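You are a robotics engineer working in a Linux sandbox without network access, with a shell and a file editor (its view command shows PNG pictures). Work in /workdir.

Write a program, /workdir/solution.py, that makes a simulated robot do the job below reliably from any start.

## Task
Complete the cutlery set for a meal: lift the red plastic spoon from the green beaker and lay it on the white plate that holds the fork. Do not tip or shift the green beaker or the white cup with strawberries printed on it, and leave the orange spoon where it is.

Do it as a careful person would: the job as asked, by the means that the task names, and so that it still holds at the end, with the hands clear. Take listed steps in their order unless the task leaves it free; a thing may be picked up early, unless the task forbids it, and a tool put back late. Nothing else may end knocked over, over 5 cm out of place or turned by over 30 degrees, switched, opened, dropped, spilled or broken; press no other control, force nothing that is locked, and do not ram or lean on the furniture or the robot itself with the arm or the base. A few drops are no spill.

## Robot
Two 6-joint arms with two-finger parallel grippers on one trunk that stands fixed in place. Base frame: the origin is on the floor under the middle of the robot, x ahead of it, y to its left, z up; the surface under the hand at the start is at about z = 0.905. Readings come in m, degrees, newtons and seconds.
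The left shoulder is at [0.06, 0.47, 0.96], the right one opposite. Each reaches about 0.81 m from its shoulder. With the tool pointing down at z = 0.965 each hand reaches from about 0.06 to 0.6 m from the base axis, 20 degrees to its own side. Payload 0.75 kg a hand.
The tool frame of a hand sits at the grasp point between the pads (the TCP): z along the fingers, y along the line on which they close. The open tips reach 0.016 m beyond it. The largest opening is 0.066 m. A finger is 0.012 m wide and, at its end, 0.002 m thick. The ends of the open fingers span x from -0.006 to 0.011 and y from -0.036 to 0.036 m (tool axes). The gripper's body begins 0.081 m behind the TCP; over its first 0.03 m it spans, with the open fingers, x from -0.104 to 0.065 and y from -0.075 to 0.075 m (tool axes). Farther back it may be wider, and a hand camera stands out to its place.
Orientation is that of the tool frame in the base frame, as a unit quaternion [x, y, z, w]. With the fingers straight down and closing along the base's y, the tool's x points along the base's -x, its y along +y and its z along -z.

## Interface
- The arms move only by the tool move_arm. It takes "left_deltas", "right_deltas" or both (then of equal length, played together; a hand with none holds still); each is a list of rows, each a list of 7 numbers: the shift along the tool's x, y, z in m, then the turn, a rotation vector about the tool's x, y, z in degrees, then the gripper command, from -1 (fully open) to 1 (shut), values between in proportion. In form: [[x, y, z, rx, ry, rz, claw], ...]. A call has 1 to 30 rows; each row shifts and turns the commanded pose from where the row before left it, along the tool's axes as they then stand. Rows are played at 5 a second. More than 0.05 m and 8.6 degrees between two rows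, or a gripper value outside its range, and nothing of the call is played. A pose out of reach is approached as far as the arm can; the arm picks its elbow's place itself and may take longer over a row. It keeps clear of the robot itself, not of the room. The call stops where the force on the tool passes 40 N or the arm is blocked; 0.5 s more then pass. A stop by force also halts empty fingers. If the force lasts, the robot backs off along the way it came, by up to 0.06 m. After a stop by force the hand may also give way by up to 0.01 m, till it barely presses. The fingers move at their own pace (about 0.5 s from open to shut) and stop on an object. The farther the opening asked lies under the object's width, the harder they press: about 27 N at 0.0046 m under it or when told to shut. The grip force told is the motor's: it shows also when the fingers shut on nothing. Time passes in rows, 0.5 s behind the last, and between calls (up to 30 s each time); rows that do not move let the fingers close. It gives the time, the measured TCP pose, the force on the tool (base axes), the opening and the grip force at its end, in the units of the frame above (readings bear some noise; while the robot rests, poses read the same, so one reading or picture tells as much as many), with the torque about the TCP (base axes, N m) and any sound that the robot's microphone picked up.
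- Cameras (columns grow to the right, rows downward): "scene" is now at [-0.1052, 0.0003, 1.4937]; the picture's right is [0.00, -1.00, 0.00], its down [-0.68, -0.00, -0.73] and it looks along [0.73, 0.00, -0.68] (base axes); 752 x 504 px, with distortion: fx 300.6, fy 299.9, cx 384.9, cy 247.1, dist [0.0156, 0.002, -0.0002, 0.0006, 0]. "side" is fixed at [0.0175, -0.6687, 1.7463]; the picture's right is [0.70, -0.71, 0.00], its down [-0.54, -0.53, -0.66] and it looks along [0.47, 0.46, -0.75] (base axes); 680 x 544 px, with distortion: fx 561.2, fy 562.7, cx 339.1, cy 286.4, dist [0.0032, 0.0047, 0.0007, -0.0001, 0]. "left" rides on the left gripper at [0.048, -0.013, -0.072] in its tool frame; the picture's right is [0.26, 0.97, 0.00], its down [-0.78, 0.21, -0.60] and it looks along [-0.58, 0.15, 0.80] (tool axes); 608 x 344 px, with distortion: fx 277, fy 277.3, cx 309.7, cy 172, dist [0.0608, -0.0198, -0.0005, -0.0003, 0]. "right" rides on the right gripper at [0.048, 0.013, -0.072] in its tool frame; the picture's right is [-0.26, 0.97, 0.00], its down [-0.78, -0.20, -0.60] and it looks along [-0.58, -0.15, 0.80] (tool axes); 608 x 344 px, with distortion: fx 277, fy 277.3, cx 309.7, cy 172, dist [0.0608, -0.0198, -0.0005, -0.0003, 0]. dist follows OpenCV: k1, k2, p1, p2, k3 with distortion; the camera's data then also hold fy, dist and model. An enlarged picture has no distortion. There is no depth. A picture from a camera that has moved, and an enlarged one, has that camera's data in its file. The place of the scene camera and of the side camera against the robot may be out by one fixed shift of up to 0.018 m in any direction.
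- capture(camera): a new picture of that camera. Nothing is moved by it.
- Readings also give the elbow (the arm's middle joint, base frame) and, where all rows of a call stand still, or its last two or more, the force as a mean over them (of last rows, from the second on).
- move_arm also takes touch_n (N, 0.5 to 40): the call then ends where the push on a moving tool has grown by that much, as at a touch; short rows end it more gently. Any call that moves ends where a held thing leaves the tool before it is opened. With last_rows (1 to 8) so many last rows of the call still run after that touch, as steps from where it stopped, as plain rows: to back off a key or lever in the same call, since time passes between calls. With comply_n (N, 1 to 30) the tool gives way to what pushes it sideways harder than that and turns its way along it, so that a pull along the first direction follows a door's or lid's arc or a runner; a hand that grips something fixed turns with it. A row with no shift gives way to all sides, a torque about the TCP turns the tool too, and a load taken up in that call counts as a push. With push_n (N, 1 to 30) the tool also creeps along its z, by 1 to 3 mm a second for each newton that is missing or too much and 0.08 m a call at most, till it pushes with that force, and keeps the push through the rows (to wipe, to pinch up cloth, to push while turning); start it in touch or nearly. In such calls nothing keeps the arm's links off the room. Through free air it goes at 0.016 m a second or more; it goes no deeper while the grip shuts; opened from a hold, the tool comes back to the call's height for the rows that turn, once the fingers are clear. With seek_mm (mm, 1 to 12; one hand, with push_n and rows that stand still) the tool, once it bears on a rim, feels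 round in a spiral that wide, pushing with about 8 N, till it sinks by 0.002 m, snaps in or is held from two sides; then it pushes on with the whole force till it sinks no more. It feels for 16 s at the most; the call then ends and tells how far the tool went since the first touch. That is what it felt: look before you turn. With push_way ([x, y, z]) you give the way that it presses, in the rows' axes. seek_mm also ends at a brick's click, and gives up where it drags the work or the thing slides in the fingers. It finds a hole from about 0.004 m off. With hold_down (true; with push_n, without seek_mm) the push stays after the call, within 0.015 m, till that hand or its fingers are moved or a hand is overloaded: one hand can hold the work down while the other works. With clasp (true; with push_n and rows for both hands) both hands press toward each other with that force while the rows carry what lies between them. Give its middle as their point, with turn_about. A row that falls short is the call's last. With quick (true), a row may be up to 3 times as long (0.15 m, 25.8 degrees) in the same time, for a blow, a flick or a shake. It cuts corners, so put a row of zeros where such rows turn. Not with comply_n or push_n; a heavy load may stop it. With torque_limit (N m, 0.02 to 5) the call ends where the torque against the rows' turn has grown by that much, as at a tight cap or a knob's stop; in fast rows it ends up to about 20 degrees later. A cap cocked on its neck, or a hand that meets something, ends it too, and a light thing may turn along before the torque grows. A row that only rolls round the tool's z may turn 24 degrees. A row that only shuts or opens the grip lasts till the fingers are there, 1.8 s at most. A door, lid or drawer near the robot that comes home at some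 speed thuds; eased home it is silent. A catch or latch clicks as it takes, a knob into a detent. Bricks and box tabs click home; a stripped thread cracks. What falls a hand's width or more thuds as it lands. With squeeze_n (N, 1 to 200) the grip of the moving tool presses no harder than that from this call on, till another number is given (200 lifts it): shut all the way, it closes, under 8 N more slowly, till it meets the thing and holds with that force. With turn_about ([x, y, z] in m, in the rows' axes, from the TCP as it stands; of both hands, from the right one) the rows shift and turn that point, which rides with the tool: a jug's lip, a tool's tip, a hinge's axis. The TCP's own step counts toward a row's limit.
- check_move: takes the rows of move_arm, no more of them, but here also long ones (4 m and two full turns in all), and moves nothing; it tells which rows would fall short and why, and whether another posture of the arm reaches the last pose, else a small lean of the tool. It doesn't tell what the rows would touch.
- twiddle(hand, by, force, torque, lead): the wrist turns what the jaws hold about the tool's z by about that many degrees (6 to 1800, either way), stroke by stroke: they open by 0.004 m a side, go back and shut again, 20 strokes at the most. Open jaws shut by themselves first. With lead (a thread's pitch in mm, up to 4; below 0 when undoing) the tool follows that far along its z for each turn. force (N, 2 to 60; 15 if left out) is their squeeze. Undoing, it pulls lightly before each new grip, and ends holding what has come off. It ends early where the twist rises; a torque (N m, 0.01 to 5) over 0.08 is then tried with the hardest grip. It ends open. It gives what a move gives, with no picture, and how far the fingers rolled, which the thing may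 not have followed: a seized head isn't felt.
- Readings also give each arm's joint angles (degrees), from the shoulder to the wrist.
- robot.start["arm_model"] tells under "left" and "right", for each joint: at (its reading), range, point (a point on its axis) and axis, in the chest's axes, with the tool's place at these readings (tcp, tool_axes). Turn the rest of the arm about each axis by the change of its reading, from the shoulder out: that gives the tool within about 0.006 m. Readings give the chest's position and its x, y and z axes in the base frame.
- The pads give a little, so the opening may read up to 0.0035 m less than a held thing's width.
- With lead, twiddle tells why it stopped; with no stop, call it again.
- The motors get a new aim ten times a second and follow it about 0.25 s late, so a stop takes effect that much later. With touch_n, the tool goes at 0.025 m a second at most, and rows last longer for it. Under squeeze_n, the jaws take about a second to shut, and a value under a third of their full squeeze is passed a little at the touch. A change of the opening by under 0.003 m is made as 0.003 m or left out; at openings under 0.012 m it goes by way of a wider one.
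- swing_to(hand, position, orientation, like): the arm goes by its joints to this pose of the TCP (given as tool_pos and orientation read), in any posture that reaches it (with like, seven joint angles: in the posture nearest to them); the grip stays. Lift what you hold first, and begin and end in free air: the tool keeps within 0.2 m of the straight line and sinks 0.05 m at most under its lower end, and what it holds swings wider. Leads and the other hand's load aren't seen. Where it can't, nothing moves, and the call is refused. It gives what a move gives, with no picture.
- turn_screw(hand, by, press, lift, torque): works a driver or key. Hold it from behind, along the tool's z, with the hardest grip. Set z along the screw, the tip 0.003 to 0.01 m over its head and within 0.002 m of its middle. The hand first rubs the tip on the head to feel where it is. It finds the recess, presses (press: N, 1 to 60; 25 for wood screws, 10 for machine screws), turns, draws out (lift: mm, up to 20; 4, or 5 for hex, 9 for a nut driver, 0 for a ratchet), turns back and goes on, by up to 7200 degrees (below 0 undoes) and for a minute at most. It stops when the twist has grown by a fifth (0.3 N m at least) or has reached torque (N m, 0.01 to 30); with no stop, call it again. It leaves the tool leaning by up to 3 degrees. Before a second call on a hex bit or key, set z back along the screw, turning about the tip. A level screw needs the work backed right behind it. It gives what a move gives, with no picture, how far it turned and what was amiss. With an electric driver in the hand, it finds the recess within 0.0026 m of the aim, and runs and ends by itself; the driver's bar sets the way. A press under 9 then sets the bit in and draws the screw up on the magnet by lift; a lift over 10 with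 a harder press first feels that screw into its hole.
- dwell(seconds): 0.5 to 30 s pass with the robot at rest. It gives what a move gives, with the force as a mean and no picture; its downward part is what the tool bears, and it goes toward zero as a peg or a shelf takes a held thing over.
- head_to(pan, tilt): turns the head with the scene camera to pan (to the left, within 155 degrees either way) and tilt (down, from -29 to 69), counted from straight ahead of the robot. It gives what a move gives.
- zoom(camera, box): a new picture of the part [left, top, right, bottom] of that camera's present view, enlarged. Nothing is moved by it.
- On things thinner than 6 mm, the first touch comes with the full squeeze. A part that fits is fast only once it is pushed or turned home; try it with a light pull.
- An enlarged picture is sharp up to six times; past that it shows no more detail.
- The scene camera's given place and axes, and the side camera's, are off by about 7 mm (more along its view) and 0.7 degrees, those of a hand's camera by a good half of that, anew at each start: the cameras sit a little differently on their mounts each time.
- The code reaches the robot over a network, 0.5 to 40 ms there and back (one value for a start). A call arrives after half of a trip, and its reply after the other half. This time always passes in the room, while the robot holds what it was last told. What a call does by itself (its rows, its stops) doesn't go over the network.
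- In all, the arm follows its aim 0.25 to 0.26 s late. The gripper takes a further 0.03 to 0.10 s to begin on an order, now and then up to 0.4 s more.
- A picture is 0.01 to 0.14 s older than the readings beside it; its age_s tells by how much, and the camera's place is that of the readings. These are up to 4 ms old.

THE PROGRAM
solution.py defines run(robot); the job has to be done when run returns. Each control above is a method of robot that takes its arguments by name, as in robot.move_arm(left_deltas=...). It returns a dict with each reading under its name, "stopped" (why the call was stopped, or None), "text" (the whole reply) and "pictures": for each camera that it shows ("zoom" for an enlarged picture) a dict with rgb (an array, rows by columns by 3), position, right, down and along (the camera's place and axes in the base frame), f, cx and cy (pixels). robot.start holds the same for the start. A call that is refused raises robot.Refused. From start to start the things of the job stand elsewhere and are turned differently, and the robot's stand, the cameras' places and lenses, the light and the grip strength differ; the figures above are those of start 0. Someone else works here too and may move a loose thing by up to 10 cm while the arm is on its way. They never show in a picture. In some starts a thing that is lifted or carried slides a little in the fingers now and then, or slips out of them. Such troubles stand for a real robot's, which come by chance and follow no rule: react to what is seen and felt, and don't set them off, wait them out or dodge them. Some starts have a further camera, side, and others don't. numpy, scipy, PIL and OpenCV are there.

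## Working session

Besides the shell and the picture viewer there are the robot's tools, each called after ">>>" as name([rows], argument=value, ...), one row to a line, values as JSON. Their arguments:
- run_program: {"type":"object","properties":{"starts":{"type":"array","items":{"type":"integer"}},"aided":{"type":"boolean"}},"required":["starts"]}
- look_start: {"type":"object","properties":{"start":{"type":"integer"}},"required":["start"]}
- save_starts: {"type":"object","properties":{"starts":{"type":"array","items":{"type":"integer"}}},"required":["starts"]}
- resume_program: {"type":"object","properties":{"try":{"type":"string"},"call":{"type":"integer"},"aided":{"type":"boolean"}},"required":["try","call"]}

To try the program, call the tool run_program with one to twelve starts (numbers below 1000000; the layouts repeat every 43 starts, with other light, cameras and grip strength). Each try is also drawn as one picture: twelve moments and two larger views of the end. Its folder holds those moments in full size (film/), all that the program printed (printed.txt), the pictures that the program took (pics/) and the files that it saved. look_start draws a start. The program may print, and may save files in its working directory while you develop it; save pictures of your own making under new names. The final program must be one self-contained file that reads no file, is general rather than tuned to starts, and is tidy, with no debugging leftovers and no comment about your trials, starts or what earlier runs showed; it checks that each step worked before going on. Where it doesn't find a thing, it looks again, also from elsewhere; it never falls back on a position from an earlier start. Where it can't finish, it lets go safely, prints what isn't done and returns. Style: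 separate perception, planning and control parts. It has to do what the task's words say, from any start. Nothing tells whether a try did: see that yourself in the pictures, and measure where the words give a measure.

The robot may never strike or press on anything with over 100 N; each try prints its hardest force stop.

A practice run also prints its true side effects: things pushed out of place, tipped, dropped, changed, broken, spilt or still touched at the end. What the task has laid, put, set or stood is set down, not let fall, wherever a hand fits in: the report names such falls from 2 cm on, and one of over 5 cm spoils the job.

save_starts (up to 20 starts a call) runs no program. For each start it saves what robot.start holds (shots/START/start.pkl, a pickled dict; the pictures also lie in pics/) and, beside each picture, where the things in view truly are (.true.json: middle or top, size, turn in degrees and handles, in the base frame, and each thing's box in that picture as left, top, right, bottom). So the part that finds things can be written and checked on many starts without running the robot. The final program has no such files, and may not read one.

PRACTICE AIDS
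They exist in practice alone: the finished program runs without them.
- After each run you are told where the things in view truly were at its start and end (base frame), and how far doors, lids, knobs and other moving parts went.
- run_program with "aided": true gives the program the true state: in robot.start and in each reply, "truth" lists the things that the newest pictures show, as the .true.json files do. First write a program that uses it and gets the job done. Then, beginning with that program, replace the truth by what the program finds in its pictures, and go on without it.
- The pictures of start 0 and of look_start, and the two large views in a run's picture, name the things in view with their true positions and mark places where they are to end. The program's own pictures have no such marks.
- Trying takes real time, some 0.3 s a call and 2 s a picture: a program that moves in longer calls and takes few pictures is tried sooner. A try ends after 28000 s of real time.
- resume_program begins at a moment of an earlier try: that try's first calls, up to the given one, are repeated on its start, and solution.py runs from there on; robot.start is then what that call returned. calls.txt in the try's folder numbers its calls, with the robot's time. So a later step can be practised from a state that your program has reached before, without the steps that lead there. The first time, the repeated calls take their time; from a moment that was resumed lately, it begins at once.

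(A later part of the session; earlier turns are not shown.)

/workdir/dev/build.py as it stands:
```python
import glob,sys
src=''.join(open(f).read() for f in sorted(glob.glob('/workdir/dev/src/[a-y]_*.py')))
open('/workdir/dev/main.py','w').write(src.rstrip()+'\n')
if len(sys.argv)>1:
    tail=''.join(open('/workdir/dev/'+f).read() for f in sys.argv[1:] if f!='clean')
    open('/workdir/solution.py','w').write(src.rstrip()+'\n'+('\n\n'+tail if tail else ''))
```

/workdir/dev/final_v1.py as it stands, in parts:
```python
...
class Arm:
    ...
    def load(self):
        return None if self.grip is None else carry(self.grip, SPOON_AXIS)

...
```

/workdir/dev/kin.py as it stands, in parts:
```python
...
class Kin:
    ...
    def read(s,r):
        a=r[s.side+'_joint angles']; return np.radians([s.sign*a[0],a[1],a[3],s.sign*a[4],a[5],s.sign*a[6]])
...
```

>>> resume_program(try="runs/027_start515", call=23, aided=true)

```text
start 515: the program ran to its end; ended at 31 s after 0 calls; force stops 0; side effects: none; picture: runs/028_start515/film.png
truly, at the start (base frame, m): baby spoon middle [0.532, -0.072, 0.993], turned 84.0 degrees; dinner plate middle [0.56, 0.15, 0.914], turned 90.0 degrees; green beaker middle [0.495, -0.068, 0.948], turned 84.0 degrees; strawberry print pot middle [0.526, -0.243, 0.955], turned -88.0 degrees; used green bowl middle [0.29, -0.86, 0.936], turned 130.0 degrees; fork middle [0.524, 0.198, 0.919], turned 89.0 degrees; batter jug middle [0.756, -0.65, 0.965], turned -100.0 degrees
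truly, at the end (base frame, m): baby spoon middle [0.605, -0.081, 0.908], turned 69.0 degrees; dinner plate middle [0.56, 0.15, 0.914], turned 90.0 degrees; green beaker middle [0.495, -0.068, 0.948], turned 84.0 degrees; strawberry print pot middle [0.526, -0.243, 0.955], turned -88.0 degrees; baby spoon middle [0.498, -0.244, 0.977], turned -88.0 degrees; strawberry middle [0.729, -0.138, 0.919], turned 90.0 degrees; lettuce heart middle [0.77, -0.05, 0.932], turned 90.0 degrees; strawberry middle [0.774, -0.135, 0.919], turned 90.0 degrees; fork middle [0.524, 0.198, 0.919], turned 89.0 degrees; lettuce heart middle [0.8, 0.04, 0.932], turned 115.0 degrees; strawberry middle [0.819, -0.132, 0.919], turned 90.0 degrees; green sponge middle [0.732, 0.173, 0.92]; orange half middle [0.82, -0.23, 0.937], turned 90.0 degrees; orange half middle [0.76, -0.31, 0.937], turned 90.0 degrees; beech chopping board middle [0.79, -0.31, 0.912], turned 90.0 degrees; inner bench cabinet drawer middle [0.639, -0.38, 0.749], slid to 0.0 (shut 0.0, open 0.38)
truly, parts that move: inner bench cabinet drawer slides from 0 (shut) to 380 (open) mm: 0 at the start, 0 to 0 on the way, 0 at the end
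{'stopped': None, 'time_s': 30.9, 'right_tool_pos': [0.5443, -0.0717, 1.0043], 'right_orientation': [0.926, -0.056, 0.371, 0.025], 'right_contact_force': [-11.5, -13.5, -5.4], 'right_mean force': [-11.79, -14.6, -6.1], 'right_moment': [0.18, -0.24, 0.16], 'right_opening': 0.0, 'right_finger_force': 25.8, 'right_joint angles': [50.1, 41.2, 0.0, 48.5, -38.8, 68.5, -115.4], 'right_elbow': [0.2148, -0.2841, 1.147], "right joints allow a turn about the tool's z of": [290.0, -60.0]}
[]
[('baby spoon', [0.605, -0.081, 0.908], 0), ('baby spoon', [0.498, -0.244, 0.977], 66)]
```

>>> resume_program(try="runs/027_start515", call=24, aided=true)

```text
start 515: the program ran to its end; ended at 33 s after 0 calls; force stops 0; side effects: none; picture: runs/029_start515/film.png
truly, at the start (base frame, m): baby spoon middle [0.532, -0.072, 0.993], turned 84.0 degrees; dinner plate middle [0.56, 0.15, 0.914], turned 90.0 degrees; green beaker middle [0.495, -0.068, 0.948], turned 84.0 degrees; strawberry print pot middle [0.526, -0.243, 0.955], turned -88.0 degrees; used green bowl middle [0.29, -0.86, 0.936], turned 130.0 degrees; fork middle [0.524, 0.198, 0.919], turned 89.0 degrees; batter jug middle [0.756, -0.65, 0.965], turned -100.0 degrees
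truly, at the end (base frame, m): baby spoon middle [0.605, -0.081, 0.908], turned 69.0 degrees; dinner plate middle [0.56, 0.15, 0.914], turned 90.0 degrees; green beaker middle [0.495, -0.068, 0.948], turned 84.0 degrees; strawberry print pot middle [0.526, -0.243, 0.955], turned -88.0 degrees; baby spoon middle [0.498, -0.244, 0.977], turned -88.0 degrees; strawberry middle [0.729, -0.138, 0.919], turned 90.0 degrees; lettuce heart middle [0.77, -0.05, 0.932], turned 90.0 degrees; strawberry middle [0.774, -0.135, 0.919], turned 90.0 degrees; fork middle [0.524, 0.198, 0.919], turned 89.0 degrees; lettuce heart middle [0.8, 0.04, 0.932], turned 115.0 degrees; strawberry middle [0.819, -0.132, 0.919], turned 90.0 degrees; orange half middle [0.82, -0.23, 0.937], turned 90.0 degrees; orange half middle [0.76, -0.31, 0.937], turned 90.0 degrees; green sponge middle [0.732, 0.173, 0.92]; beech chopping board middle [0.79, -0.31, 0.912], turned 90.0 degrees; orange half middle [0.82, -0.39, 0.937], turned 90.0 degrees
truly, parts that move: inner bench cabinet drawer slides from 0 (shut) to 380 (open) mm: 0 at the start, 0 to 0 on the way, 0 at the end
{'stopped': None, 'time_s': 32.8, 'right_tool_pos': [0.5405, -0.0765, 1.0629], 'right_orientation': [0.915, -0.071, 0.397, -0.01], 'right_contact_force': [6.5, 6.5, -3.6], 'right_moment': [0.14, 0.06, 0.13], 'right_opening': 0.0, 'right_finger_force': 25.6, 'right_joint angles': [50.1, 35.9, 0.0, 48.0, -38.8, 68.7, -115.5], 'right_elbow': [0.204, -0.298, 1.1682], "right joints allow a turn about the tool's z of": [290.0, -60.0]}
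[]
[('baby spoon', [0.605, -0.081, 0.908], 0), ('baby spoon', [0.498, -0.244, 0.977], 66)]
```

```bash
cd /workdir && cat dev/resume.py; cat > solution.py <<'EOF'
def run(robot):
    s = robot.start
    print({k: v for k, v in s.items() if k in ('time_s', 'right_tool_pos', 'right_opening', 'right_finger_force')})
    claw = 1 - 2 * 0.04 / 0.066
    for k in range(12):
        r = robot.move_arm(right_deltas=[[0, 0, 0, 0, 0, 0, 1.0]], squeeze_n=4)
        c = robot.capture(camera='right')
        print(r['time_s'], r['right_opening'], r['right_finger_force'], r['right_tool_pos'],
              [(t['centre'], t.get('tilt')) for t in c.get('truth', []) if 'spoon' in t['name']][:1])
        if k >= 2: break
EOF
```

```text
_run=run
def run(robot):
    st=dict(robot.dwell(seconds=0.5)); st['pictures']={c:robot.capture(camera=c)['pictures'][c] for c in ('left','right','side')}
    robot.start.update(st); _run(robot)
```

>>> resume_program(try="runs/027_start515", call=21, aided=true)

```text
start 515: the program ran to its end; ended at 31 s after 6 calls; force stops 0; side effects: none; picture: runs/030_start515/film.png
truly, at the start (base frame, m): baby spoon middle [0.532, -0.072, 0.993], turned 84.0 degrees; dinner plate middle [0.56, 0.15, 0.914], turned 90.0 degrees; green beaker middle [0.495, -0.068, 0.948], turned 84.0 degrees; strawberry print pot middle [0.526, -0.243, 0.955], turned -88.0 degrees; used green bowl middle [0.29, -0.86, 0.936], turned 130.0 degrees; fork middle [0.524, 0.198, 0.919], turned 89.0 degrees; batter jug middle [0.756, -0.65, 0.965], turned -100.0 degrees
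truly, at the end (base frame, m): baby spoon middle [0.596, -0.096, 0.907], turned -97.0 degrees; dinner plate middle [0.56, 0.15, 0.914], turned 90.0 degrees; green beaker middle [0.495, -0.068, 0.948], turned 84.0 degrees; strawberry print pot middle [0.526, -0.243, 0.955], turned -88.0 degrees; baby spoon middle [0.498, -0.244, 0.977], turned -88.0 degrees; strawberry middle [0.729, -0.138, 0.919], turned 90.0 degrees; lettuce heart middle [0.77, -0.05, 0.932], turned 90.0 degrees; strawberry middle [0.774, -0.135, 0.919], turned 90.0 degrees; fork middle [0.524, 0.198, 0.919], turned 89.0 degrees; lettuce heart middle [0.8, 0.04, 0.932], turned 115.0 degrees; strawberry middle [0.819, -0.132, 0.919], turned 90.0 degrees; green sponge middle [0.732, 0.173, 0.92]; orange half middle [0.82, -0.23, 0.937], turned 90.0 degrees; orange half middle [0.76, -0.31, 0.937], turned 90.0 degrees; beech chopping board middle [0.79, -0.31, 0.912], turned 90.0 degrees; inner bench cabinet drawer middle [0.639, -0.38, 0.749], slid to 0.0 (shut 0.0, open 0.38)
truly, parts that move: inner bench cabinet drawer slides from 0 (shut) to 380 (open) mm: 0 at the start, 0 to 0 on the way, 0 at the end
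{'time_s': 26.3, 'right_tool_pos': [0.546, -0.0708, 1.0016], 'right_opening': 0.0401, 'right_finger_force': 0.0}
29.6 0.0 26.0 [0.5443, -0.0718, 1.0038] [([0.596, -0.096, 0.907], 179)]
30.3 0.0 25.6 [0.5444, -0.0717, 1.004] [([0.596, -0.096, 0.907], 179)]
31.0 0.0 25.7 [0.5444, -0.0717, 1.0042] [([0.596, -0.096, 0.907], 179)]
```

>>> resume_program(try="runs/027_start515", call=22, aided=true)

```text
start 515: the program ran to its end; ended at 32 s after 6 calls; force stops 0; side effects: none; picture: runs/031_start515/film.png
truly, at the start (base frame, m): baby spoon middle [0.532, -0.072, 0.993], turned 84.0 degrees; dinner plate middle [0.56, 0.15, 0.914], turned 90.0 degrees; green beaker middle [0.495, -0.068, 0.948], turned 84.0 degrees; strawberry print pot middle [0.526, -0.243, 0.955], turned -88.0 degrees; used green bowl middle [0.29, -0.86, 0.936], turned 130.0 degrees; fork middle [0.524, 0.198, 0.919], turned 89.0 degrees; batter jug middle [0.756, -0.65, 0.965], turned -100.0 degrees
truly, at the end (base frame, m): baby spoon middle [0.605, -0.081, 0.908], turned 69.0 degrees; dinner plate middle [0.56, 0.15, 0.914], turned 90.0 degrees; green beaker middle [0.495, -0.068, 0.948], turned 84.0 degrees; strawberry print pot middle [0.526, -0.243, 0.955], turned -88.0 degrees; baby spoon middle [0.498, -0.244, 0.977], turned -88.0 degrees; strawberry middle [0.729, -0.138, 0.919], turned 90.0 degrees; lettuce heart middle [0.77, -0.05, 0.932], turned 90.0 degrees; strawberry middle [0.774, -0.135, 0.919], turned 90.0 degrees; fork middle [0.524, 0.198, 0.919], turned 89.0 degrees; lettuce heart middle [0.8, 0.04, 0.932], turned 115.0 degrees; strawberry middle [0.819, -0.132, 0.919], turned 90.0 degrees; green sponge middle [0.732, 0.173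, 0.92]; orange half middle [0.82, -0.23, 0.937], turned 90.0 degrees; orange half middle [0.76, -0.31, 0.937], turned 90.0 degrees; beech chopping board middle [0.79, -0.31, 0.912], turned 90.0 degrees; inner bench cabinet drawer middle [0.639, -0.38, 0.749], slid to 0.0 (shut 0.0, open 0.38)
truly, parts that move: inner bench cabinet drawer slides from 0 (shut) to 380 (open) mm: 0 at the start, 0 to 0 on the way, 0 at the end
{'time_s': 29.8, 'right_tool_pos': [0.5443, -0.0718, 1.004], 'right_opening': 0.0, 'right_finger_force': 25.8}
30.5 0.0 25.8 [0.5443, -0.0718, 1.0042] [([0.605, -0.081, 0.908], 0)]
31.2 0.0 25.5 [0.5443, -0.0717, 1.0044] [([0.605, -0.081, 0.908], 0)]
31.9 0.0 25.5 [0.5444, -0.0717, 1.0045] [([0.605, -0.081, 0.908], 0)]
```

```bash
cd /workdir && cat > solution.py <<'EOF'
import numpy as np, cv2
def run(robot):
    rows = []
    boxes = {}
    for cam in ('scene', 'side'):
        p = robot.capture(camera=cam)['pictures'][cam]
        d = np.array([0.545, -0.072, 0.995]) - p['position']
        z = d @ p['along']; u = p['cx'] + p['f'] * (d @ p['right']) / z; v = p['cy'] + p['f'] * (d @ p['down']) / z
        w = p['f'] * 0.08 / z
        boxes[cam] = [int(u - w), int(v - .75 * w), int(u + w), int(v + .75 * w)]
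    for o in (0.04, 0.024, 0.016, 0.012):
        r = robot.move_arm(right_deltas=[[0, 0, 0, 0, 0, 0, 1 - 2 * o / 0.066]] * 2, squeeze_n=4)
        c = robot.capture(camera='right')
        print(o, r['right_opening'], r['right_finger_force'], r['right_tool_pos'],
              [(t['centre'], t.get('tilt')) for t in c.get('truth', []) if 'spoon' in t['name']][:1])
        ims = [cv2.resize(c['pictures']['right']['rgb'], (460, 260))]
        for cam in ('scene', 'side'):
            ims.append(cv2.resize(robot.zoom(camera=cam, box=boxes[cam])['pictures']['zoom']['rgb'], (347, 260)))
        rows.append(np.hstack(ims))
    cv2.imwrite('steps.png', np.vstack(rows)[..., ::-1])
EOF
```

```text
(no output)
```

>>> resume_program(try="runs/027_start515", call=21, aided=true)

```text
start 515: the program ran to its end; ended at 31 s after 18 calls; force stops 0; side effects: baby spoon is still touched; picture: runs/032_start515/film.png
truly, at the start (base frame, m): baby spoon middle [0.532, -0.072, 0.993], turned 84.0 degrees; dinner plate middle [0.56, 0.15, 0.914], turned 90.0 degrees; green beaker middle [0.495, -0.068, 0.948], turned 84.0 degrees; strawberry print pot middle [0.526, -0.243, 0.955], turned -88.0 degrees; used green bowl middle [0.29, -0.86, 0.936], turned 130.0 degrees; fork middle [0.524, 0.198, 0.919], turned 89.0 degrees; batter jug middle [0.756, -0.65, 0.965], turned -100.0 degrees
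truly, at the end (base frame, m): baby spoon middle [0.532, -0.072, 0.993], turned 83.0 degrees; dinner plate middle [0.56, 0.15, 0.914], turned 90.0 degrees; green beaker middle [0.495, -0.068, 0.948], turned 84.0 degrees; strawberry print pot middle [0.526, -0.243, 0.955], turned -88.0 degrees; baby spoon middle [0.498, -0.244, 0.977], turned -88.0 degrees; strawberry middle [0.729, -0.138, 0.919], turned 90.0 degrees; lettuce heart middle [0.77, -0.05, 0.932], turned 90.0 degrees; strawberry middle [0.774, -0.135, 0.919], turned 90.0 degrees; fork middle [0.524, 0.198, 0.919], turned 89.0 degrees; lettuce heart middle [0.8, 0.04, 0.932], turned 115.0 degrees; strawberry middle [0.819, -0.132, 0.919], turned 90.0 degrees; green sponge middle [0.732, 0.173, 0.92]; orange half middle [0.82, -0.23, 0.937], turned 90.0 degrees; orange half middle [0.76, -0.31, 0.937], turned 90.0 degrees; beech chopping board middle [0.79, -0.31, 0.912], turned 90.0 degrees; inner bench cabinet drawer middle [0.639, -0.38, 0.749], slid to 0.0 (shut 0.0, open 0.38)
truly, parts that move: inner bench cabinet drawer slides from 0 (shut) to 380 (open) mm: 0 at the start, 0 to 0 on the way, 0 at the end
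0.04 0.0401 0.2 [0.5457, -0.0707, 1.002] [([0.532, -0.072, 0.993], 0)]
0.024 0.0252 0.1 [0.5451, -0.0706, 1.0038] [([0.532, -0.072, 0.993], 0)]
0.016 0.016 0.1 [0.5449, -0.0708, 1.0042] [([0.532, -0.072, 0.993], 0)]
0.012 0.0122 0.1 [0.5449, -0.0709, 1.0043] [([0.532, -0.072, 0.993], 0)]
```

View /workdir/runs/032_start515/steps.png

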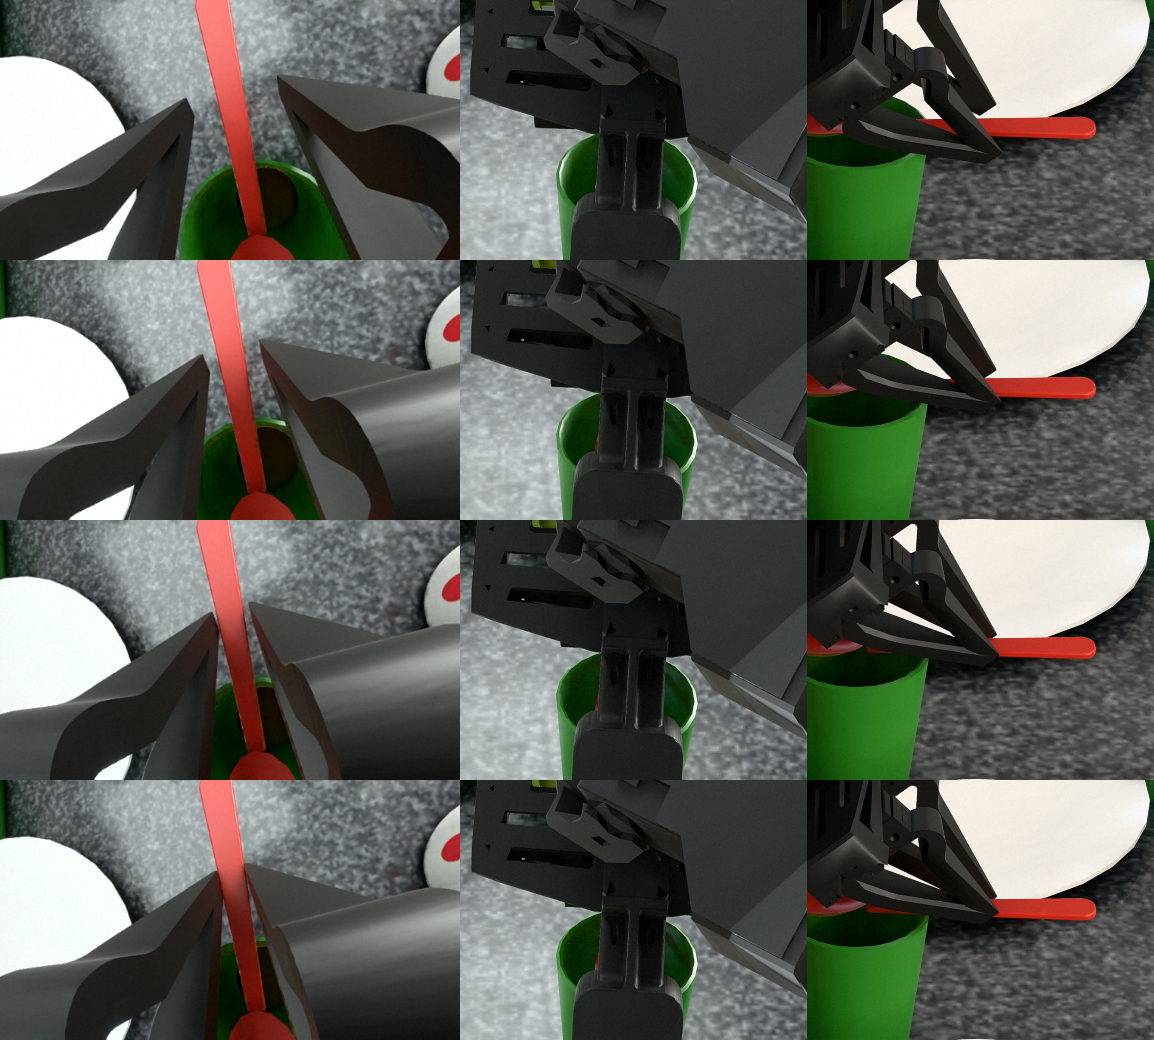

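```bash
cd /workdir && cp dev/final_v1.py solution.py && cat > dev/t40.py <<'EOF'
import glob,pickle,re,numpy as np
np.set_printoptions(suppress=True,precision=1,linewidth=200)
rows=[]
for d in sorted(glob.glob('runs/01[4789]_*')+glob.glob('runs/02[0123]_*')):
    try: s,L=pickle.load(open(d+'/log.pkl','rb')); N=open(d+'/notes.txt').read().split('\n')
    except Exception as e: continue
    takes=[]
    for i,l in enumerate(N):
        if ' TAKE ' in l:
            nxt=[m for m in N[i+1:] if 'check_grip' in m or ' TAKE ' in m or ' shut ' in m]
            if len(nxt)>1 and ' shut ' in nxt[0] and 'check_grip' in nxt[1]: takes.append((l,nxt[1]))
    shuts=[i for i,(n,k,r) in enumerate(L) if k.get('squeeze_n')==4]
    for i,(t,c) in zip(shuts,takes):
        side='left' if 'left_deltas' in L[i][1] else 'right'
        prev=[r for n,k,r in L[:i] if n=='move_arm'][-1]
        cr=(np.array(L[i][2][side+'_tool_pos'])-prev[side+'_tool_pos'])*1000
        m=re.search(r'pinch\[(.*?)\]',c); p=np.array(m.group(1).split(),float) if m else np.full(3,np.nan)
        g=re.search(r'x(-?\d+) roll(-?\d+) lean(-?\d+)',t).groups()
        rows.append((d[5:],takes.index((t,c)),side[0],*map(int,g),cr,p,re.search(r'opening (\S+)',c).group(1)))
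E=[r for r in rows if abs(r[4])<30 and r[3]>-31]
print(len(rows),'shuts;',len(E),'by handle edges')
cz=np.array([r[6][2] for r in rows]); print('creep z pct',np.percentile(cz,[0,5,25,50,75,95,100]), 'norm',np.percentile([np.linalg.norm(r[6]) for r in rows],[50,75,90,95,100]))
for first in (True,False):
    pz=np.array([r[7][2] for r in E if (r[1]==0)==first]); print('first' if first else 'later',len(pz),'pinch z pct',np.nanpercentile(np.abs(pz)*0+pz,[0,5,25,50,75,95,100]))
for r in sorted([r for r in E if r[1]==0],key=lambda r:-np.nan_to_num(r[7][2],nan=99))[:12]: print(*r)
print()
for r in sorted(rows,key=lambda r:-np.linalg.norm(r[6]))[:8]: print(*r)
EOF
OMP_NUM_THREADS=1 python3 dev/t40.py
```

```text
104 shuts; 76 by handle edges
creep z pct [-6.8 -2.8 -1.3 -0.2  0.9  3.6  5.7] norm [1.9 2.8 3.9 4.7 6.8]
first 38 pinch z pct [-3.2 -2.7 -0.9  0.2  1.   3.6  5.5]
later 38 pinch z pct [-2.1 -1.  -0.6 -0.1  0.6  1.8  2.5]
021_start270 0 r 50 -12 42 [-0.5  2.2  4.4] [49.6 -0.3  5.5] 13.1
021_start286 0 l 50 0 24 [ 0.2 -0.2  5.7] [49.7 -0.7  4.6] 13.1
014_start53 0 l 50 -18 42 [ 1.6 -0.1  3.6] [52.  -1.3  3.4] 13.7
018_start265 0 l 50 -8 18 [0.3 0.4 4. ] [48.9 -0.6  2.3] 13.4
020_start271 0 r 50 0 42 [-0.4  1.7  2.9] [50.  -0.1  2.3] 13.3
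021_start293 0 l 50 4 24 [ 0.8 -1.5 -0.1] [47.7 -0.2  2. ] 13.3
014_start57 0 r 30 -18 -42 [ 1.  -0.2 -1.7] [27.7 -0.2  1.9] 12.0
018_start273 0 r 50 0 42 [3.3 0.3 1. ] [48.8  0.1  1.7] 13.0
018_start274 0 l 50 -8 42 [ 2.  -0.2  3.5] [43.4 -0.   1.2] 13.2
014_start83 0 l 50 24 42 [ 1.6  0.3 -0.5] [49.2  0.2  1. ] 13.0
022_start301 0 r 30 0 -42 [-0.9  0.9  0.8] [31.3  0.2  1. ] 12.0
021_start295 0 l 50 4 36 [-0.1 -0.9  0. ] [50.2 -0.   0.9] 12.9

017_start127 0 r -40 -6 -45 [-0.2  0.1 -6.8] [-45.4  -0.4  -0.1] 25.2
018_start280 1 l -12 -5 -18 [-0.1  1.7 -5.8] [-15.6  -0.4  -2.1] 7.6
021_start285 0 l 50 8 42 [-0.1 -0.4 -5.9] [51.2  0.3 -3.2] 12.9
021_start286 0 l 50 0 24 [ 0.2 -0.2  5.7] [49.7 -0.7  4.6] 13.1
021_start270 0 r 50 -12 42 [-0.5  2.2  4.4] [49.6 -0.3  5.5] 13.1
023_start335 2 l -52 0 36 [-2.8 -3.9 -0.6] [-66.1  -0.3   7. ] 24.5
018_start274 0 l 50 -8 42 [ 2.  -0.2  3.5] [43.4 -0.   1.2] 13.2
018_start265 0 l 50 -8 18 [0.3 0.4 4. ] [48.9 -0.6  2.3] 13.4
```

```bash
cd /workdir && cat > dev/t41.py <<'EOF'
import glob,pickle,re,numpy as np
np.set_printoptions(suppress=True,precision=2,linewidth=200,floatmode='fixed',sign=' ')
rows=[]
for d in sorted(glob.glob('runs/01[4789]_*')+glob.glob('runs/02[0123]_*')):
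    try: s,L=pickle.load(open(d+'/log.pkl','rb')); N=open(d+'/notes.txt').read().split('\n')
    except Exception as e: continue
    lag={}
    for i,l in enumerate(N):
        if ' shut ' in l and ' settle ' in N[i-1]:
            lag[int(l[1:].split()[0])]=np.array(re.search(r'lag\[(.*?)\]',N[i-1]).group(1).split(),float)
    for i,(n,k,r) in enumerate(L):
        if k.get('squeeze_n')==4 and i+2 in lag:
            side='left' if 'left_deltas' in k else 'right'; sg=1 if side=='right' else -1
            J=lambda r:np.delete(r[side+'_joint angles'],2)*[sg,1,1,sg,1,sg]
            mv=[r2 for n2,k2,r2 in L[:i] if n2=='move_arm']
            cr=(np.array(r[side+'_tool_pos'])-mv[-1][side+'_tool_pos'])*1000
            rows.append((cr[2],d[5:],J(r)-J(mv[-1]),lag[i+2],J(mv[-1])-J(mv[-2]),J(r)))
rows.sort(key=lambda r:r[0])
for r in rows[:7]+rows[len(rows)//2-2:len(rows)//2+2]+rows[-9:]: print(f'{r[0]:5.1f} {r[1]:13s} creep',r[2][[1,2,4]],'lag',r[3][[1,2,4]],'lastmove',r[4][[1,2,4]],'q',r[5][[1,2]].round())
C=np.array([r[2] for r in rows]);G=np.array([r[3] for r in rows]);M=np.array([r[4] for r in rows])
print('rms creep',np.sqrt((C**2).mean(0)))
for j in (0,1,2,4):
    o=np.argsort(G[:,j]); print('joint',j,[(round(G[k,j].mean(),2),round(C[k,j].mean(),2),round(C[k,j].std(),2)) for k in np.array_split(o,7)])
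EOF
OMP_NUM_THREADS=1 python3 dev/t41.py | sed 's/np.float64//g'
```

```text
 -6.8 017_start127  creep [-0.30  1.70 -1.00] lag [-2.50  0.90 -0.90] lastmove [ 0.00  0.60 -0.50] q [ 45.00  43.00]
 -5.9 021_start285  creep [ 0.30  0.30 -0.30] lag [-0.20 -0.30 -0.20] lastmove [ 1.30  0.20 -1.40] q [ 40.00  51.00]
 -5.8 018_start280  creep [-0.10  0.90 -0.20] lag [-2.70  0.80 -0.50] lastmove [ 0.00  0.50  0.00] q [ 31.00  58.00]
 -3.7 018_start270  creep [ 0.40  0.00  0.30] lag [-0.40 -0.10 -0.10] lastmove [ 1.30  0.70 -2.10] q [ 31.00  68.00]
 -3.0 021_start290  creep [ 0.20  0.30 -0.40] lag [ 0.00 -0.00 -0.30] lastmove [ 1.40  1.10 -1.90] q [ 12.00  93.00]
 -2.8 022_start316  creep [ 0.10  0.40 -0.20] lag [-0.20  0.20 -0.30] lastmove [ 0.10  0.10  0.60] q [  10.00  100.00]
 -2.7 020_start282  creep [ 0.20 -0.10  0.20] lag [-0.30 -0.20 -0.20] lastmove [ 0.00  0.40 -0.50] q [ 40.00  54.00]
 -0.2 018_start267  creep [ 0.40 -0.60  0.10] lag [-0.50 -0.70 -0.10] lastmove [ 0.40 -0.90  0.00] q [ 43.00  53.00]
 -0.2 020_start271  creep [ 0.20 -0.30 -0.10] lag [-0.60 -0.40 -0.10] lastmove [ 2.90 -5.00 -0.40] q [ 43.00  57.00]
 -0.2 023_start201  creep [ 0.10 -0.20 -0.40] lag [-0.40 -0.70 -0.20] lastmove [ 0.50 -0.30  0.00] q [ 36.00  82.00]
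 -0.1 018_start279  creep [ 0.10 -0.10  0.00] lag [-0.50 -0.70 -0.20] lastmove [ 0.30 -0.60 -0.40] q [ 43.00  53.00]
  3.4 017_start91   creep [-0.40  0.10 -0.30] lag [-2.90 -0.50 -0.20] lastmove [-0.30 -0.50  0.70] q [ 42.00  51.00]
  3.5 018_start274  creep [-0.10  0.00 -0.60] lag [-2.60 -0.70 -0.70] lastmove [-0.10 -0.20  0.00] q [ 43.00  45.00]
  3.6 014_start53   creep [-0.10 -0.20 -0.20] lag [-2.40 -0.90 -0.40] lastmove [ 0.00  0.00  0.00] q [ 41.00  50.00]
  3.6 022_start312  creep [-0.20 -0.20  0.00] lag [-3.30 -0.40  0.30] lastmove [ 0.00 -0.50  0.10] q [ 53.00  50.00]
  3.7 014_start54   creep [-0.10 -0.30  0.00] lag [-2.80 -0.80 -0.10] lastmove [-0.10 -0.20  0.20] q [ 49.00  47.00]
  4.0 018_start265  creep [-0.30 -0.20 -0.10] lag [-2.60 -0.90  0.00] lastmove [-0.40  0.10  0.30] q [ 35.00  50.00]
  4.0 022_start304  creep [-0.50  0.20 -0.30] lag [-2.90 -0.60 -0.10] lastmove [-0.20 -0.50  0.50] q [ 47.00  35.00]
  4.4 021_start270  creep [-0.30  0.00 -0.40] lag [-2.60 -0.40 -0.60] lastmove [ 0.00 -0.20 -0.60] q [ 30.00  68.00]
  5.7 021_start286  creep [-0.40 -0.40  0.20] lag [-2.80 -0.40 -0.30] lastmove [ 0.00 -0.70  0.60] q [ 35.00  51.00]
rms creep [ 0.10  0.23  0.38  0.38  0.30  0.40]
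joint 0 [((-0.23), (-0.09), (0.07)), ((-0.18), (-0.06), (0.06)), ((-0.1), (-0.04), (0.06)), ((-0.04), (-0.04), (0.05)), ((0.04), (0.05), (0.07)), ((0.16), (0.08), (0.06)), ((0.23), (0.14), (0.07))]
joint 1 [((-2.81), (-0.19), (0.14)), ((-1.99), (-0.11), (0.15)), ((-0.46), (0.14), (0.09)), ((-0.4), (0.16), (0.1)), ((-0.31), (0.24), (0.18)), ((-0.21), (0.19), (0.12)), ((-0.13), (0.26), (0.11))]
joint 2 [((-1.22), (-0.56), (0.25)), ((-0.9), (-0.23), (0.2)), ((-0.75), (-0.2), (0.13)), ((-0.66), (-0.19), (0.18)), ((-0.39), (-0.06), (0.23)), ((-0.04), (0.12), (0.12)), ((0.36), (0.41), (0.42))]
joint 4 [((-0.66), (-0.39), (0.31)), ((-0.41), (-0.24), (0.14)), ((-0.26), (-0.1), (0.16)), ((-0.2), (-0.19), (0.19)), ((-0.1), (-0.06), (0.15)), ((0.04), (-0.04), (0.22)), ((0.34), (0.24), (0.18))]
```

```bash
cd /workdir && python3 dev/build.py dbg.py
```

```text
(no output)
```

>>> run_program(starts=[515], aided=true)

```text
start 515: the program ran to its end; ended at 103 s after 74 calls; force stops 0; side effects: none; picture: runs/033_start515/film.png
truly, at the start (base frame, m): baby spoon middle [0.532, -0.072, 0.993], turned 84.0 degrees; dinner plate middle [0.56, 0.15, 0.914], turned 90.0 degrees; green beaker middle [0.495, -0.068, 0.948], turned 84.0 degrees; strawberry print pot middle [0.526, -0.243, 0.955], turned -88.0 degrees; used green bowl middle [0.29, -0.86, 0.936], turned 130.0 degrees; fork middle [0.524, 0.198, 0.919], turned 89.0 degrees; batter jug middle [0.756, -0.65, 0.965], turned -100.0 degrees
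truly, at the end (base frame, m): baby spoon middle [0.562, 0.137, 0.913], turned -92.0 degrees; dinner plate middle [0.56, 0.15, 0.914], turned 90.0 degrees; green beaker middle [0.495, -0.068, 0.948], turned 84.0 degrees; strawberry print pot middle [0.526, -0.243, 0.955], turned -88.0 degrees; baby spoon middle [0.498, -0.244, 0.977], turned -88.0 degrees; fork middle [0.524, 0.198, 0.919], turned 89.0 degrees; used green bowl middle [0.29, -0.86, 0.936], turned 130.0 degrees
truly, parts that move: inner bench cabinet drawer slides from 0 (shut) to 380 (open) mm: 0 at the start, 0 to 0 on the way, 0 at the end; thermometer power button slides from 0 (shut) to 3 (open) mm: -0 at the start, -0 to -0 on the way, -0 at the end; top end bench drawer slides from 0 (shut) to 380 (open) mm: 0 at the start, 0 to 0 on the way, 0 at the end; dial turns from 0 (shut) to 355 (open) degrees: 0 at the start, 0 to 0 on the way, 0 at the end
The red spoon lies on the plate.
```

```bash
cd /workdir && d=$(ls -d runs/*_start515 | tail -1); echo $d; cut -c1-170 $d/notes.txt | head -64
```

```text
runs/033_start515
[5 4s] survey rim spoon[545.2 -68.1 993. ] beaker[509.8 -65. ] cup[ 538.9 -239.1] plate[571.6 152.1]
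[7 14s]   fit01 r99 q [100.  92.] [151, 64] d [ 3.9 -4.3 13.2] [ 1.1 -1.3 -0.7]
[9 14s] TAKE right x20 roll0 lean-42 flip0 skew0 cam [-0.  -0.6  4. ]
[10 17s] settle r q[  52.   39.   44.  -38.   74. -118.] miss[-0.9  0.5 -0.5] lag[ 0.1 -0.1 -1.6 -0.2  0.4 -0.5]
[12 19s] settle r q[  51.   40.   44.  -38.   73. -118.] miss[ 0.4  0.8 -3.6] lag[-0.1 -2.9 -0.5 -0.  -0.2 -0.1]
[13 19s]   fit02 r45 q [100.  95.] [125, 39] d [ 1.7  1.8 -0.1] [ 0.1 -0.4  0.1]
[14 20s] settle r q[  50.   41.   46.  -38.   71. -117.] miss[-0.3  0.2  0.1] lag[-0.1 -0.8  0.8 -0.6 -0.8  0.5]
[15 20s]   fit03 r27 q [100.  91.] [103, 22] d [0.4 0.4 0.2] [-0.  -0.1  0. ]
[19 26s] settle r q[  50.   42.   48.  -39.   69. -116.] miss[ 0.5  0.3 -0. ] lag[-0.  -2.7  0.1 -0.2 -0.   0.1]
[20 26s]   fit04 r21 q [100. 100.] [91, 15] d [0.4 0.4 0.4] [-0.1 -0.1  0. ]
[20 26s] settle r q[  50.   42.   48.  -39.   69. -116.] miss[ 0.3 -0.2  1.8] lag[-0.  -2.7  0.1 -0.2 -0.   0.1]
[22 31s] shut r first 0.0116 4.3s opening 10.9 force 31.8
[24 33s]   fit05 r40 q [100.] [32] d [ 0.7 -0.5 -0.4] [ 0.4 -1.5 -0.4]
[24 33s]   fit06 r40 q [100.] [32] d [ 0.7 -0.5 -0.4] [ 0.4 -1.5 -0.4]
[24 33s] check_grip r opening 10.9 pinch[20.5  0.5  0.8] roll-0 lean-40 skew1
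[26 44s] settle r q[33. 30. 66. 71. 46.  2.] miss[-0.1 -0.5  0.3] lag[ 0.  -0.4  0.   0.2 -0.3  0.2]
[27 44s]   fit07 r40 q [89.] [36] d [-0.4  0.5  0. ] [-0.3  3.6  0.2]
[27 44s]   fit08 r40 q [89.] [36] d [-0.8  0.9  0.3] [-0.7  3.5  0.6]
[27 44s] check_grip r opening 10.9 pinch[19.5 -0.5  0.5] roll1 lean-44 skew-0
[30 52s]   fit09 r99 q [100.] [40] d [14.9  1.8 -2.7] [-0.9  1.  -2.6]
[30 52s] TAKE left x60 roll0 lean27 flip0 skew0 cam [-4.2 -1.2 -8. ]
[31 54s] settle l q[-69.  42.  59.  92.  76. -28.] miss[-0.6 -0.8 -2. ] lag[ 0.2 -0.4 -0.6  0.4 -0.3  0.3]
[32 55s] settle l q[-67.  42.  58.  92.  74. -27.] miss[ 0.3 -0.8  1.8] lag[ 0.2 -2.5 -0.3  0.4 -0.3 -0.2]
[33 55s]   fit10 r45 q [100.] [46] d [-0.8 -0.8 -0.6] [ 0.1  0.2 -0.1]
[35 58s] settle l q[-65.  42.  59.  93.  71. -28.] miss[ 0.1 -0.7  0.8] lag[ 0.2 -0.5  0.4  0.4 -0.2  0.1]
[36 58s]   fit11 r27 q [98.] [48] d [-0.9  0.5  0.3] [ 0. -0.  0.]
[38 60s] settle l q[-64.  42.  58.  93.  70. -28.] miss[0.3 0.  0.9] lag[ 0.1 -0.5 -0.5  0.7 -0.2 -0.7]
[39 60s]   fit12 r21 q [90.] [49] d [-0.4  0.6  0.2] [ 0. -0. -0.]
[40 61s] settle l q[-64.  42.  59.  93.  70. -28.] miss[-0.5 -0.3  0.7] lag[ 0.2 -0.5  0.2  0.7 -0.4 -0.4]
[42 66s] shut l first 0.0139 3.9s opening 13.3 force 33.5
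[43 66s]   fit13 r40 q [100.] [12] d [ 0.2 -0.2  1.1] [0.  3.1 0.1]
[43 66s]   fit14 r40 q [100.] [12] d [ 0.2 -0.2  1.1] [0.  3.1 0.1]
[43 66s] check_grip l opening 13.3 pinch[59.2  0.2 -1.1] roll1 lean24 skew-0
[49 77s]   fit15 r40 q [100.] [11] d [-0.5  0.2 -1.2] [-0.  -3.  -0.1]
[49 77s]   fit16 r40 q [100.] [13] d [-0.6  0.3 -1.5] [ 0.  -3.1 -0.1]
[49 77s] check_grip l opening 13.3 pinch[59.2  0.  -1.1] roll-0 lean24 skew0
[51 80s]   fit17 r40 q [100.] [11] d [-0.  -0.1  0.3] [-0.   0.5 -0. ]
[51 80s]   fit18 r40 q [100.] [11] d [-0.  -0.1  0.3] [-0.   0.5 -0. ]
[51 80s] check_grip l opening 13.3 pinch[59.2  0.  -1.1] roll-0 lean24 skew0
[54 80s]   fit19 r99 q [100.] [52] d [ 1.6  4.2 -0.9] [-0.8  1.4 -0.2]
[55 83s] settle l q[-42.  28.  73.  15.  60. -45.] miss[1.9 2.1 3.4] lag[ 0.  -0.1 -0.8  0.1 -0.1 -0.3]
[63 89s] touch_down l True read z 0.9295 corrected [502.3 140.2 928.8]
[66 92s] ease_off z 0.9314
[68 96s] lay done
[74 103s] survey floor spoon[562.4 138.1 912.5] beaker[497.6 -66.1] cup[ 527.8 -238.9] plate[558.9 150.8]
[74 103s] truth [0.562, 0.137, 0.913] 3
[74 103s] truth [0.498, -0.244, 0.977] 66
[74 103s] END
```

```bash
cd /workdir && cat > dev/t42.py <<'EOF'
import pickle,json,sys,cv2,numpy as np
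sys.path.insert(0,'dev'); from main import *
np.set_printoptions(suppress=True,precision=4,linewidth=200)
s,L=pickle.load(open('runs/033_start515/log.pkl','rb'))
for i in range(13,23):
    n,k,r=L[i]
    print(i+1,n,r.get('right_tool_pos'),r.get('right_joint angles'), r['pictures']['right']['position'] if n=='capture' else '')
for n in ('016','018','024','050','057','090','092','130','132'):
    j=json.load(open(f'runs/027_start515/pics/{n}_right.json')); print(n,j['position'],j['along'])
EOF
OMP_NUM_THREADS=1 python3 dev/t42.py
```

```text
14 move_arm [0.5404, -0.0705, 1.0164] [50.5, 41.3, 0.0, 45.8, -38.1, 71.3, -116.9] 
15 capture None None [ 0.525  -0.081   1.1021]
16 move_arm [0.5456, -0.0713, 0.9998] [50.2, 41.8, 0.0, 48.1, -39.1, 68.6, -115.2] 
17 move_arm [0.5465, -0.0724, 1.0007] [50.1, 41.9, 0.0, 48.1, -39.5, 68.8, -115.2] 
18 move_arm [0.5463, -0.0707, 1.0036] [50.1, 41.8, 0.0, 47.4, -38.9, 68.9, -115.6] 
19 move_arm [0.5462, -0.0711, 1.0032] [50.1, 41.8, 0.0, 47.7, -39.0, 68.7, -115.6] 
20 capture None None [ 0.5298 -0.0817  1.0889]
21 move_arm [0.5457, -0.073, 1.0028] [50.1, 41.5, 0.0, 48.2, -39.2, 68.9, -115.6] 
22 move_arm [0.5458, -0.0725, 1.0031] [50.1, 41.5, 0.0, 48.1, -39.1, 68.8, -115.5] 
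23 move_arm [0.5394, -0.0797, 1.0747] [50.1, 34.7, 0.0, 48.2, -39.1, 68.8, -115.4] 
016 [0.5189, -0.0822, 1.1213] [0.1455, 0.1319, -0.9805]
018 [0.5254, -0.0819, 1.1017] [0.1516, 0.1289, -0.9801]
024 [0.5298, -0.0817, 1.0875] [0.155, 0.1272, -0.9797]
050 [0.5567, -0.1175, 0.9786] [0.9498, 0.0652, -0.306]
057 [0.5601, -0.1081, 0.9603] [0.951, 0.0868, -0.2971]
090 [0.5593, -0.1218, 0.9772] [0.9487, 0.0689, -0.3086]
092 [0.5642, -0.1164, 0.9652] [0.9523, 0.081, -0.2942]
130 [0.5473, -0.1406, 0.9835] [0.9066, 0.2529, -0.3379]
132 [0.5531, -0.1327, 0.9658] [0.9044, 0.2669, -0.333]
```

```bash
cd /workdir && cat > solution.py <<'EOF'
import numpy as np
from scipy.spatial.transform import Rotation
def run(robot):
    r = robot.dwell(seconds=0.5)
    z0 = r['right_tool_pos'][2]
    for k in range(12):
        down = Rotation.from_quat(r['right_orientation']).inv().apply([0, 0, -0.003])
        r = robot.move_arm(right_deltas=[[*down, 0, 0, 0, 1 - 2 * 0.04 / 0.066]])
        if r['right_tool_pos'][2] < z0 - 0.0003: break
    print(k, r['right_tool_pos'], r['right_joint angles'])
    r = robot.move_arm(right_deltas=[[0, 0, 0, 0, 0, 0, 1.0]] * 8, squeeze_n=4)
    print(r['right_opening'], r['right_tool_pos'])
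    r = robot.move_arm(right_deltas=[[0, 0, 0, 0, 0, 0, 1.0]] * 3, squeeze_n=200)
    c = robot.capture(camera='right')
    print(r['right_opening'], r['right_tool_pos'], [(t['centre'], t.get('tilt')) for t in c.get('truth', []) if 'spoon' in t['name']][:1])
EOF
```

```text
(no output)
```

>>> resume_program(try="runs/027_start515", call=21, aided=true)

```text
start 515: the program ran to its end; ended at 33 s after 5 calls; force stops 0; side effects: baby spoon is still touched; picture: runs/034_start515/film.png
truly, at the start (base frame, m): baby spoon middle [0.532, -0.072, 0.993], turned 84.0 degrees; dinner plate middle [0.56, 0.15, 0.914], turned 90.0 degrees; green beaker middle [0.495, -0.068, 0.948], turned 84.0 degrees; strawberry print pot middle [0.526, -0.243, 0.955], turned -88.0 degrees; used green bowl middle [0.29, -0.86, 0.936], turned 130.0 degrees; fork middle [0.524, 0.198, 0.919], turned 89.0 degrees; batter jug middle [0.756, -0.65, 0.965], turned -100.0 degrees
truly, at the end (base frame, m): baby spoon middle [0.532, -0.072, 0.994], turned 84.0 degrees; dinner plate middle [0.56, 0.15, 0.914], turned 90.0 degrees; green beaker middle [0.495, -0.068, 0.948], turned 84.0 degrees; strawberry print pot middle [0.526, -0.243, 0.955], turned -88.0 degrees; baby spoon middle [0.498, -0.244, 0.977], turned -88.0 degrees; strawberry middle [0.729, -0.138, 0.919], turned 90.0 degrees; lettuce heart middle [0.77, -0.05, 0.932], turned 90.0 degrees; strawberry middle [0.774, -0.135, 0.919], turned 90.0 degrees; fork middle [0.524, 0.198, 0.919], turned 89.0 degrees; lettuce heart middle [0.8, 0.04, 0.932], turned 115.0 degrees; strawberry middle [0.819, -0.132, 0.919], turned 90.0 degrees; green sponge middle [0.732, 0.173, 0.92]; orange half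 middle [0.82, -0.23, 0.937], turned 90.0 degrees; orange half middle [0.76, -0.31, 0.937], turned 90.0 degrees; beech chopping board middle [0.79, -0.31, 0.912], turned 90.0 degrees; inner bench cabinet drawer middle [0.639, -0.38, 0.749], slid to 0.0 (shut 0.0, open 0.38)
truly, parts that move: inner bench cabinet drawer slides from 0 (shut) to 380 (open) mm: 0 at the start, 0 to 0 on the way, 0 at the end
0 [0.5455, -0.0708, 1.0005] [50.1, 41.5, 0.0, 48.5, -39.1, 68.1, -115.0]
0.0119 [0.5453, -0.0707, 1.0009]
0.0109 [0.5454, -0.0707, 1.0014] [([0.532, -0.072, 0.994], 0)]
```

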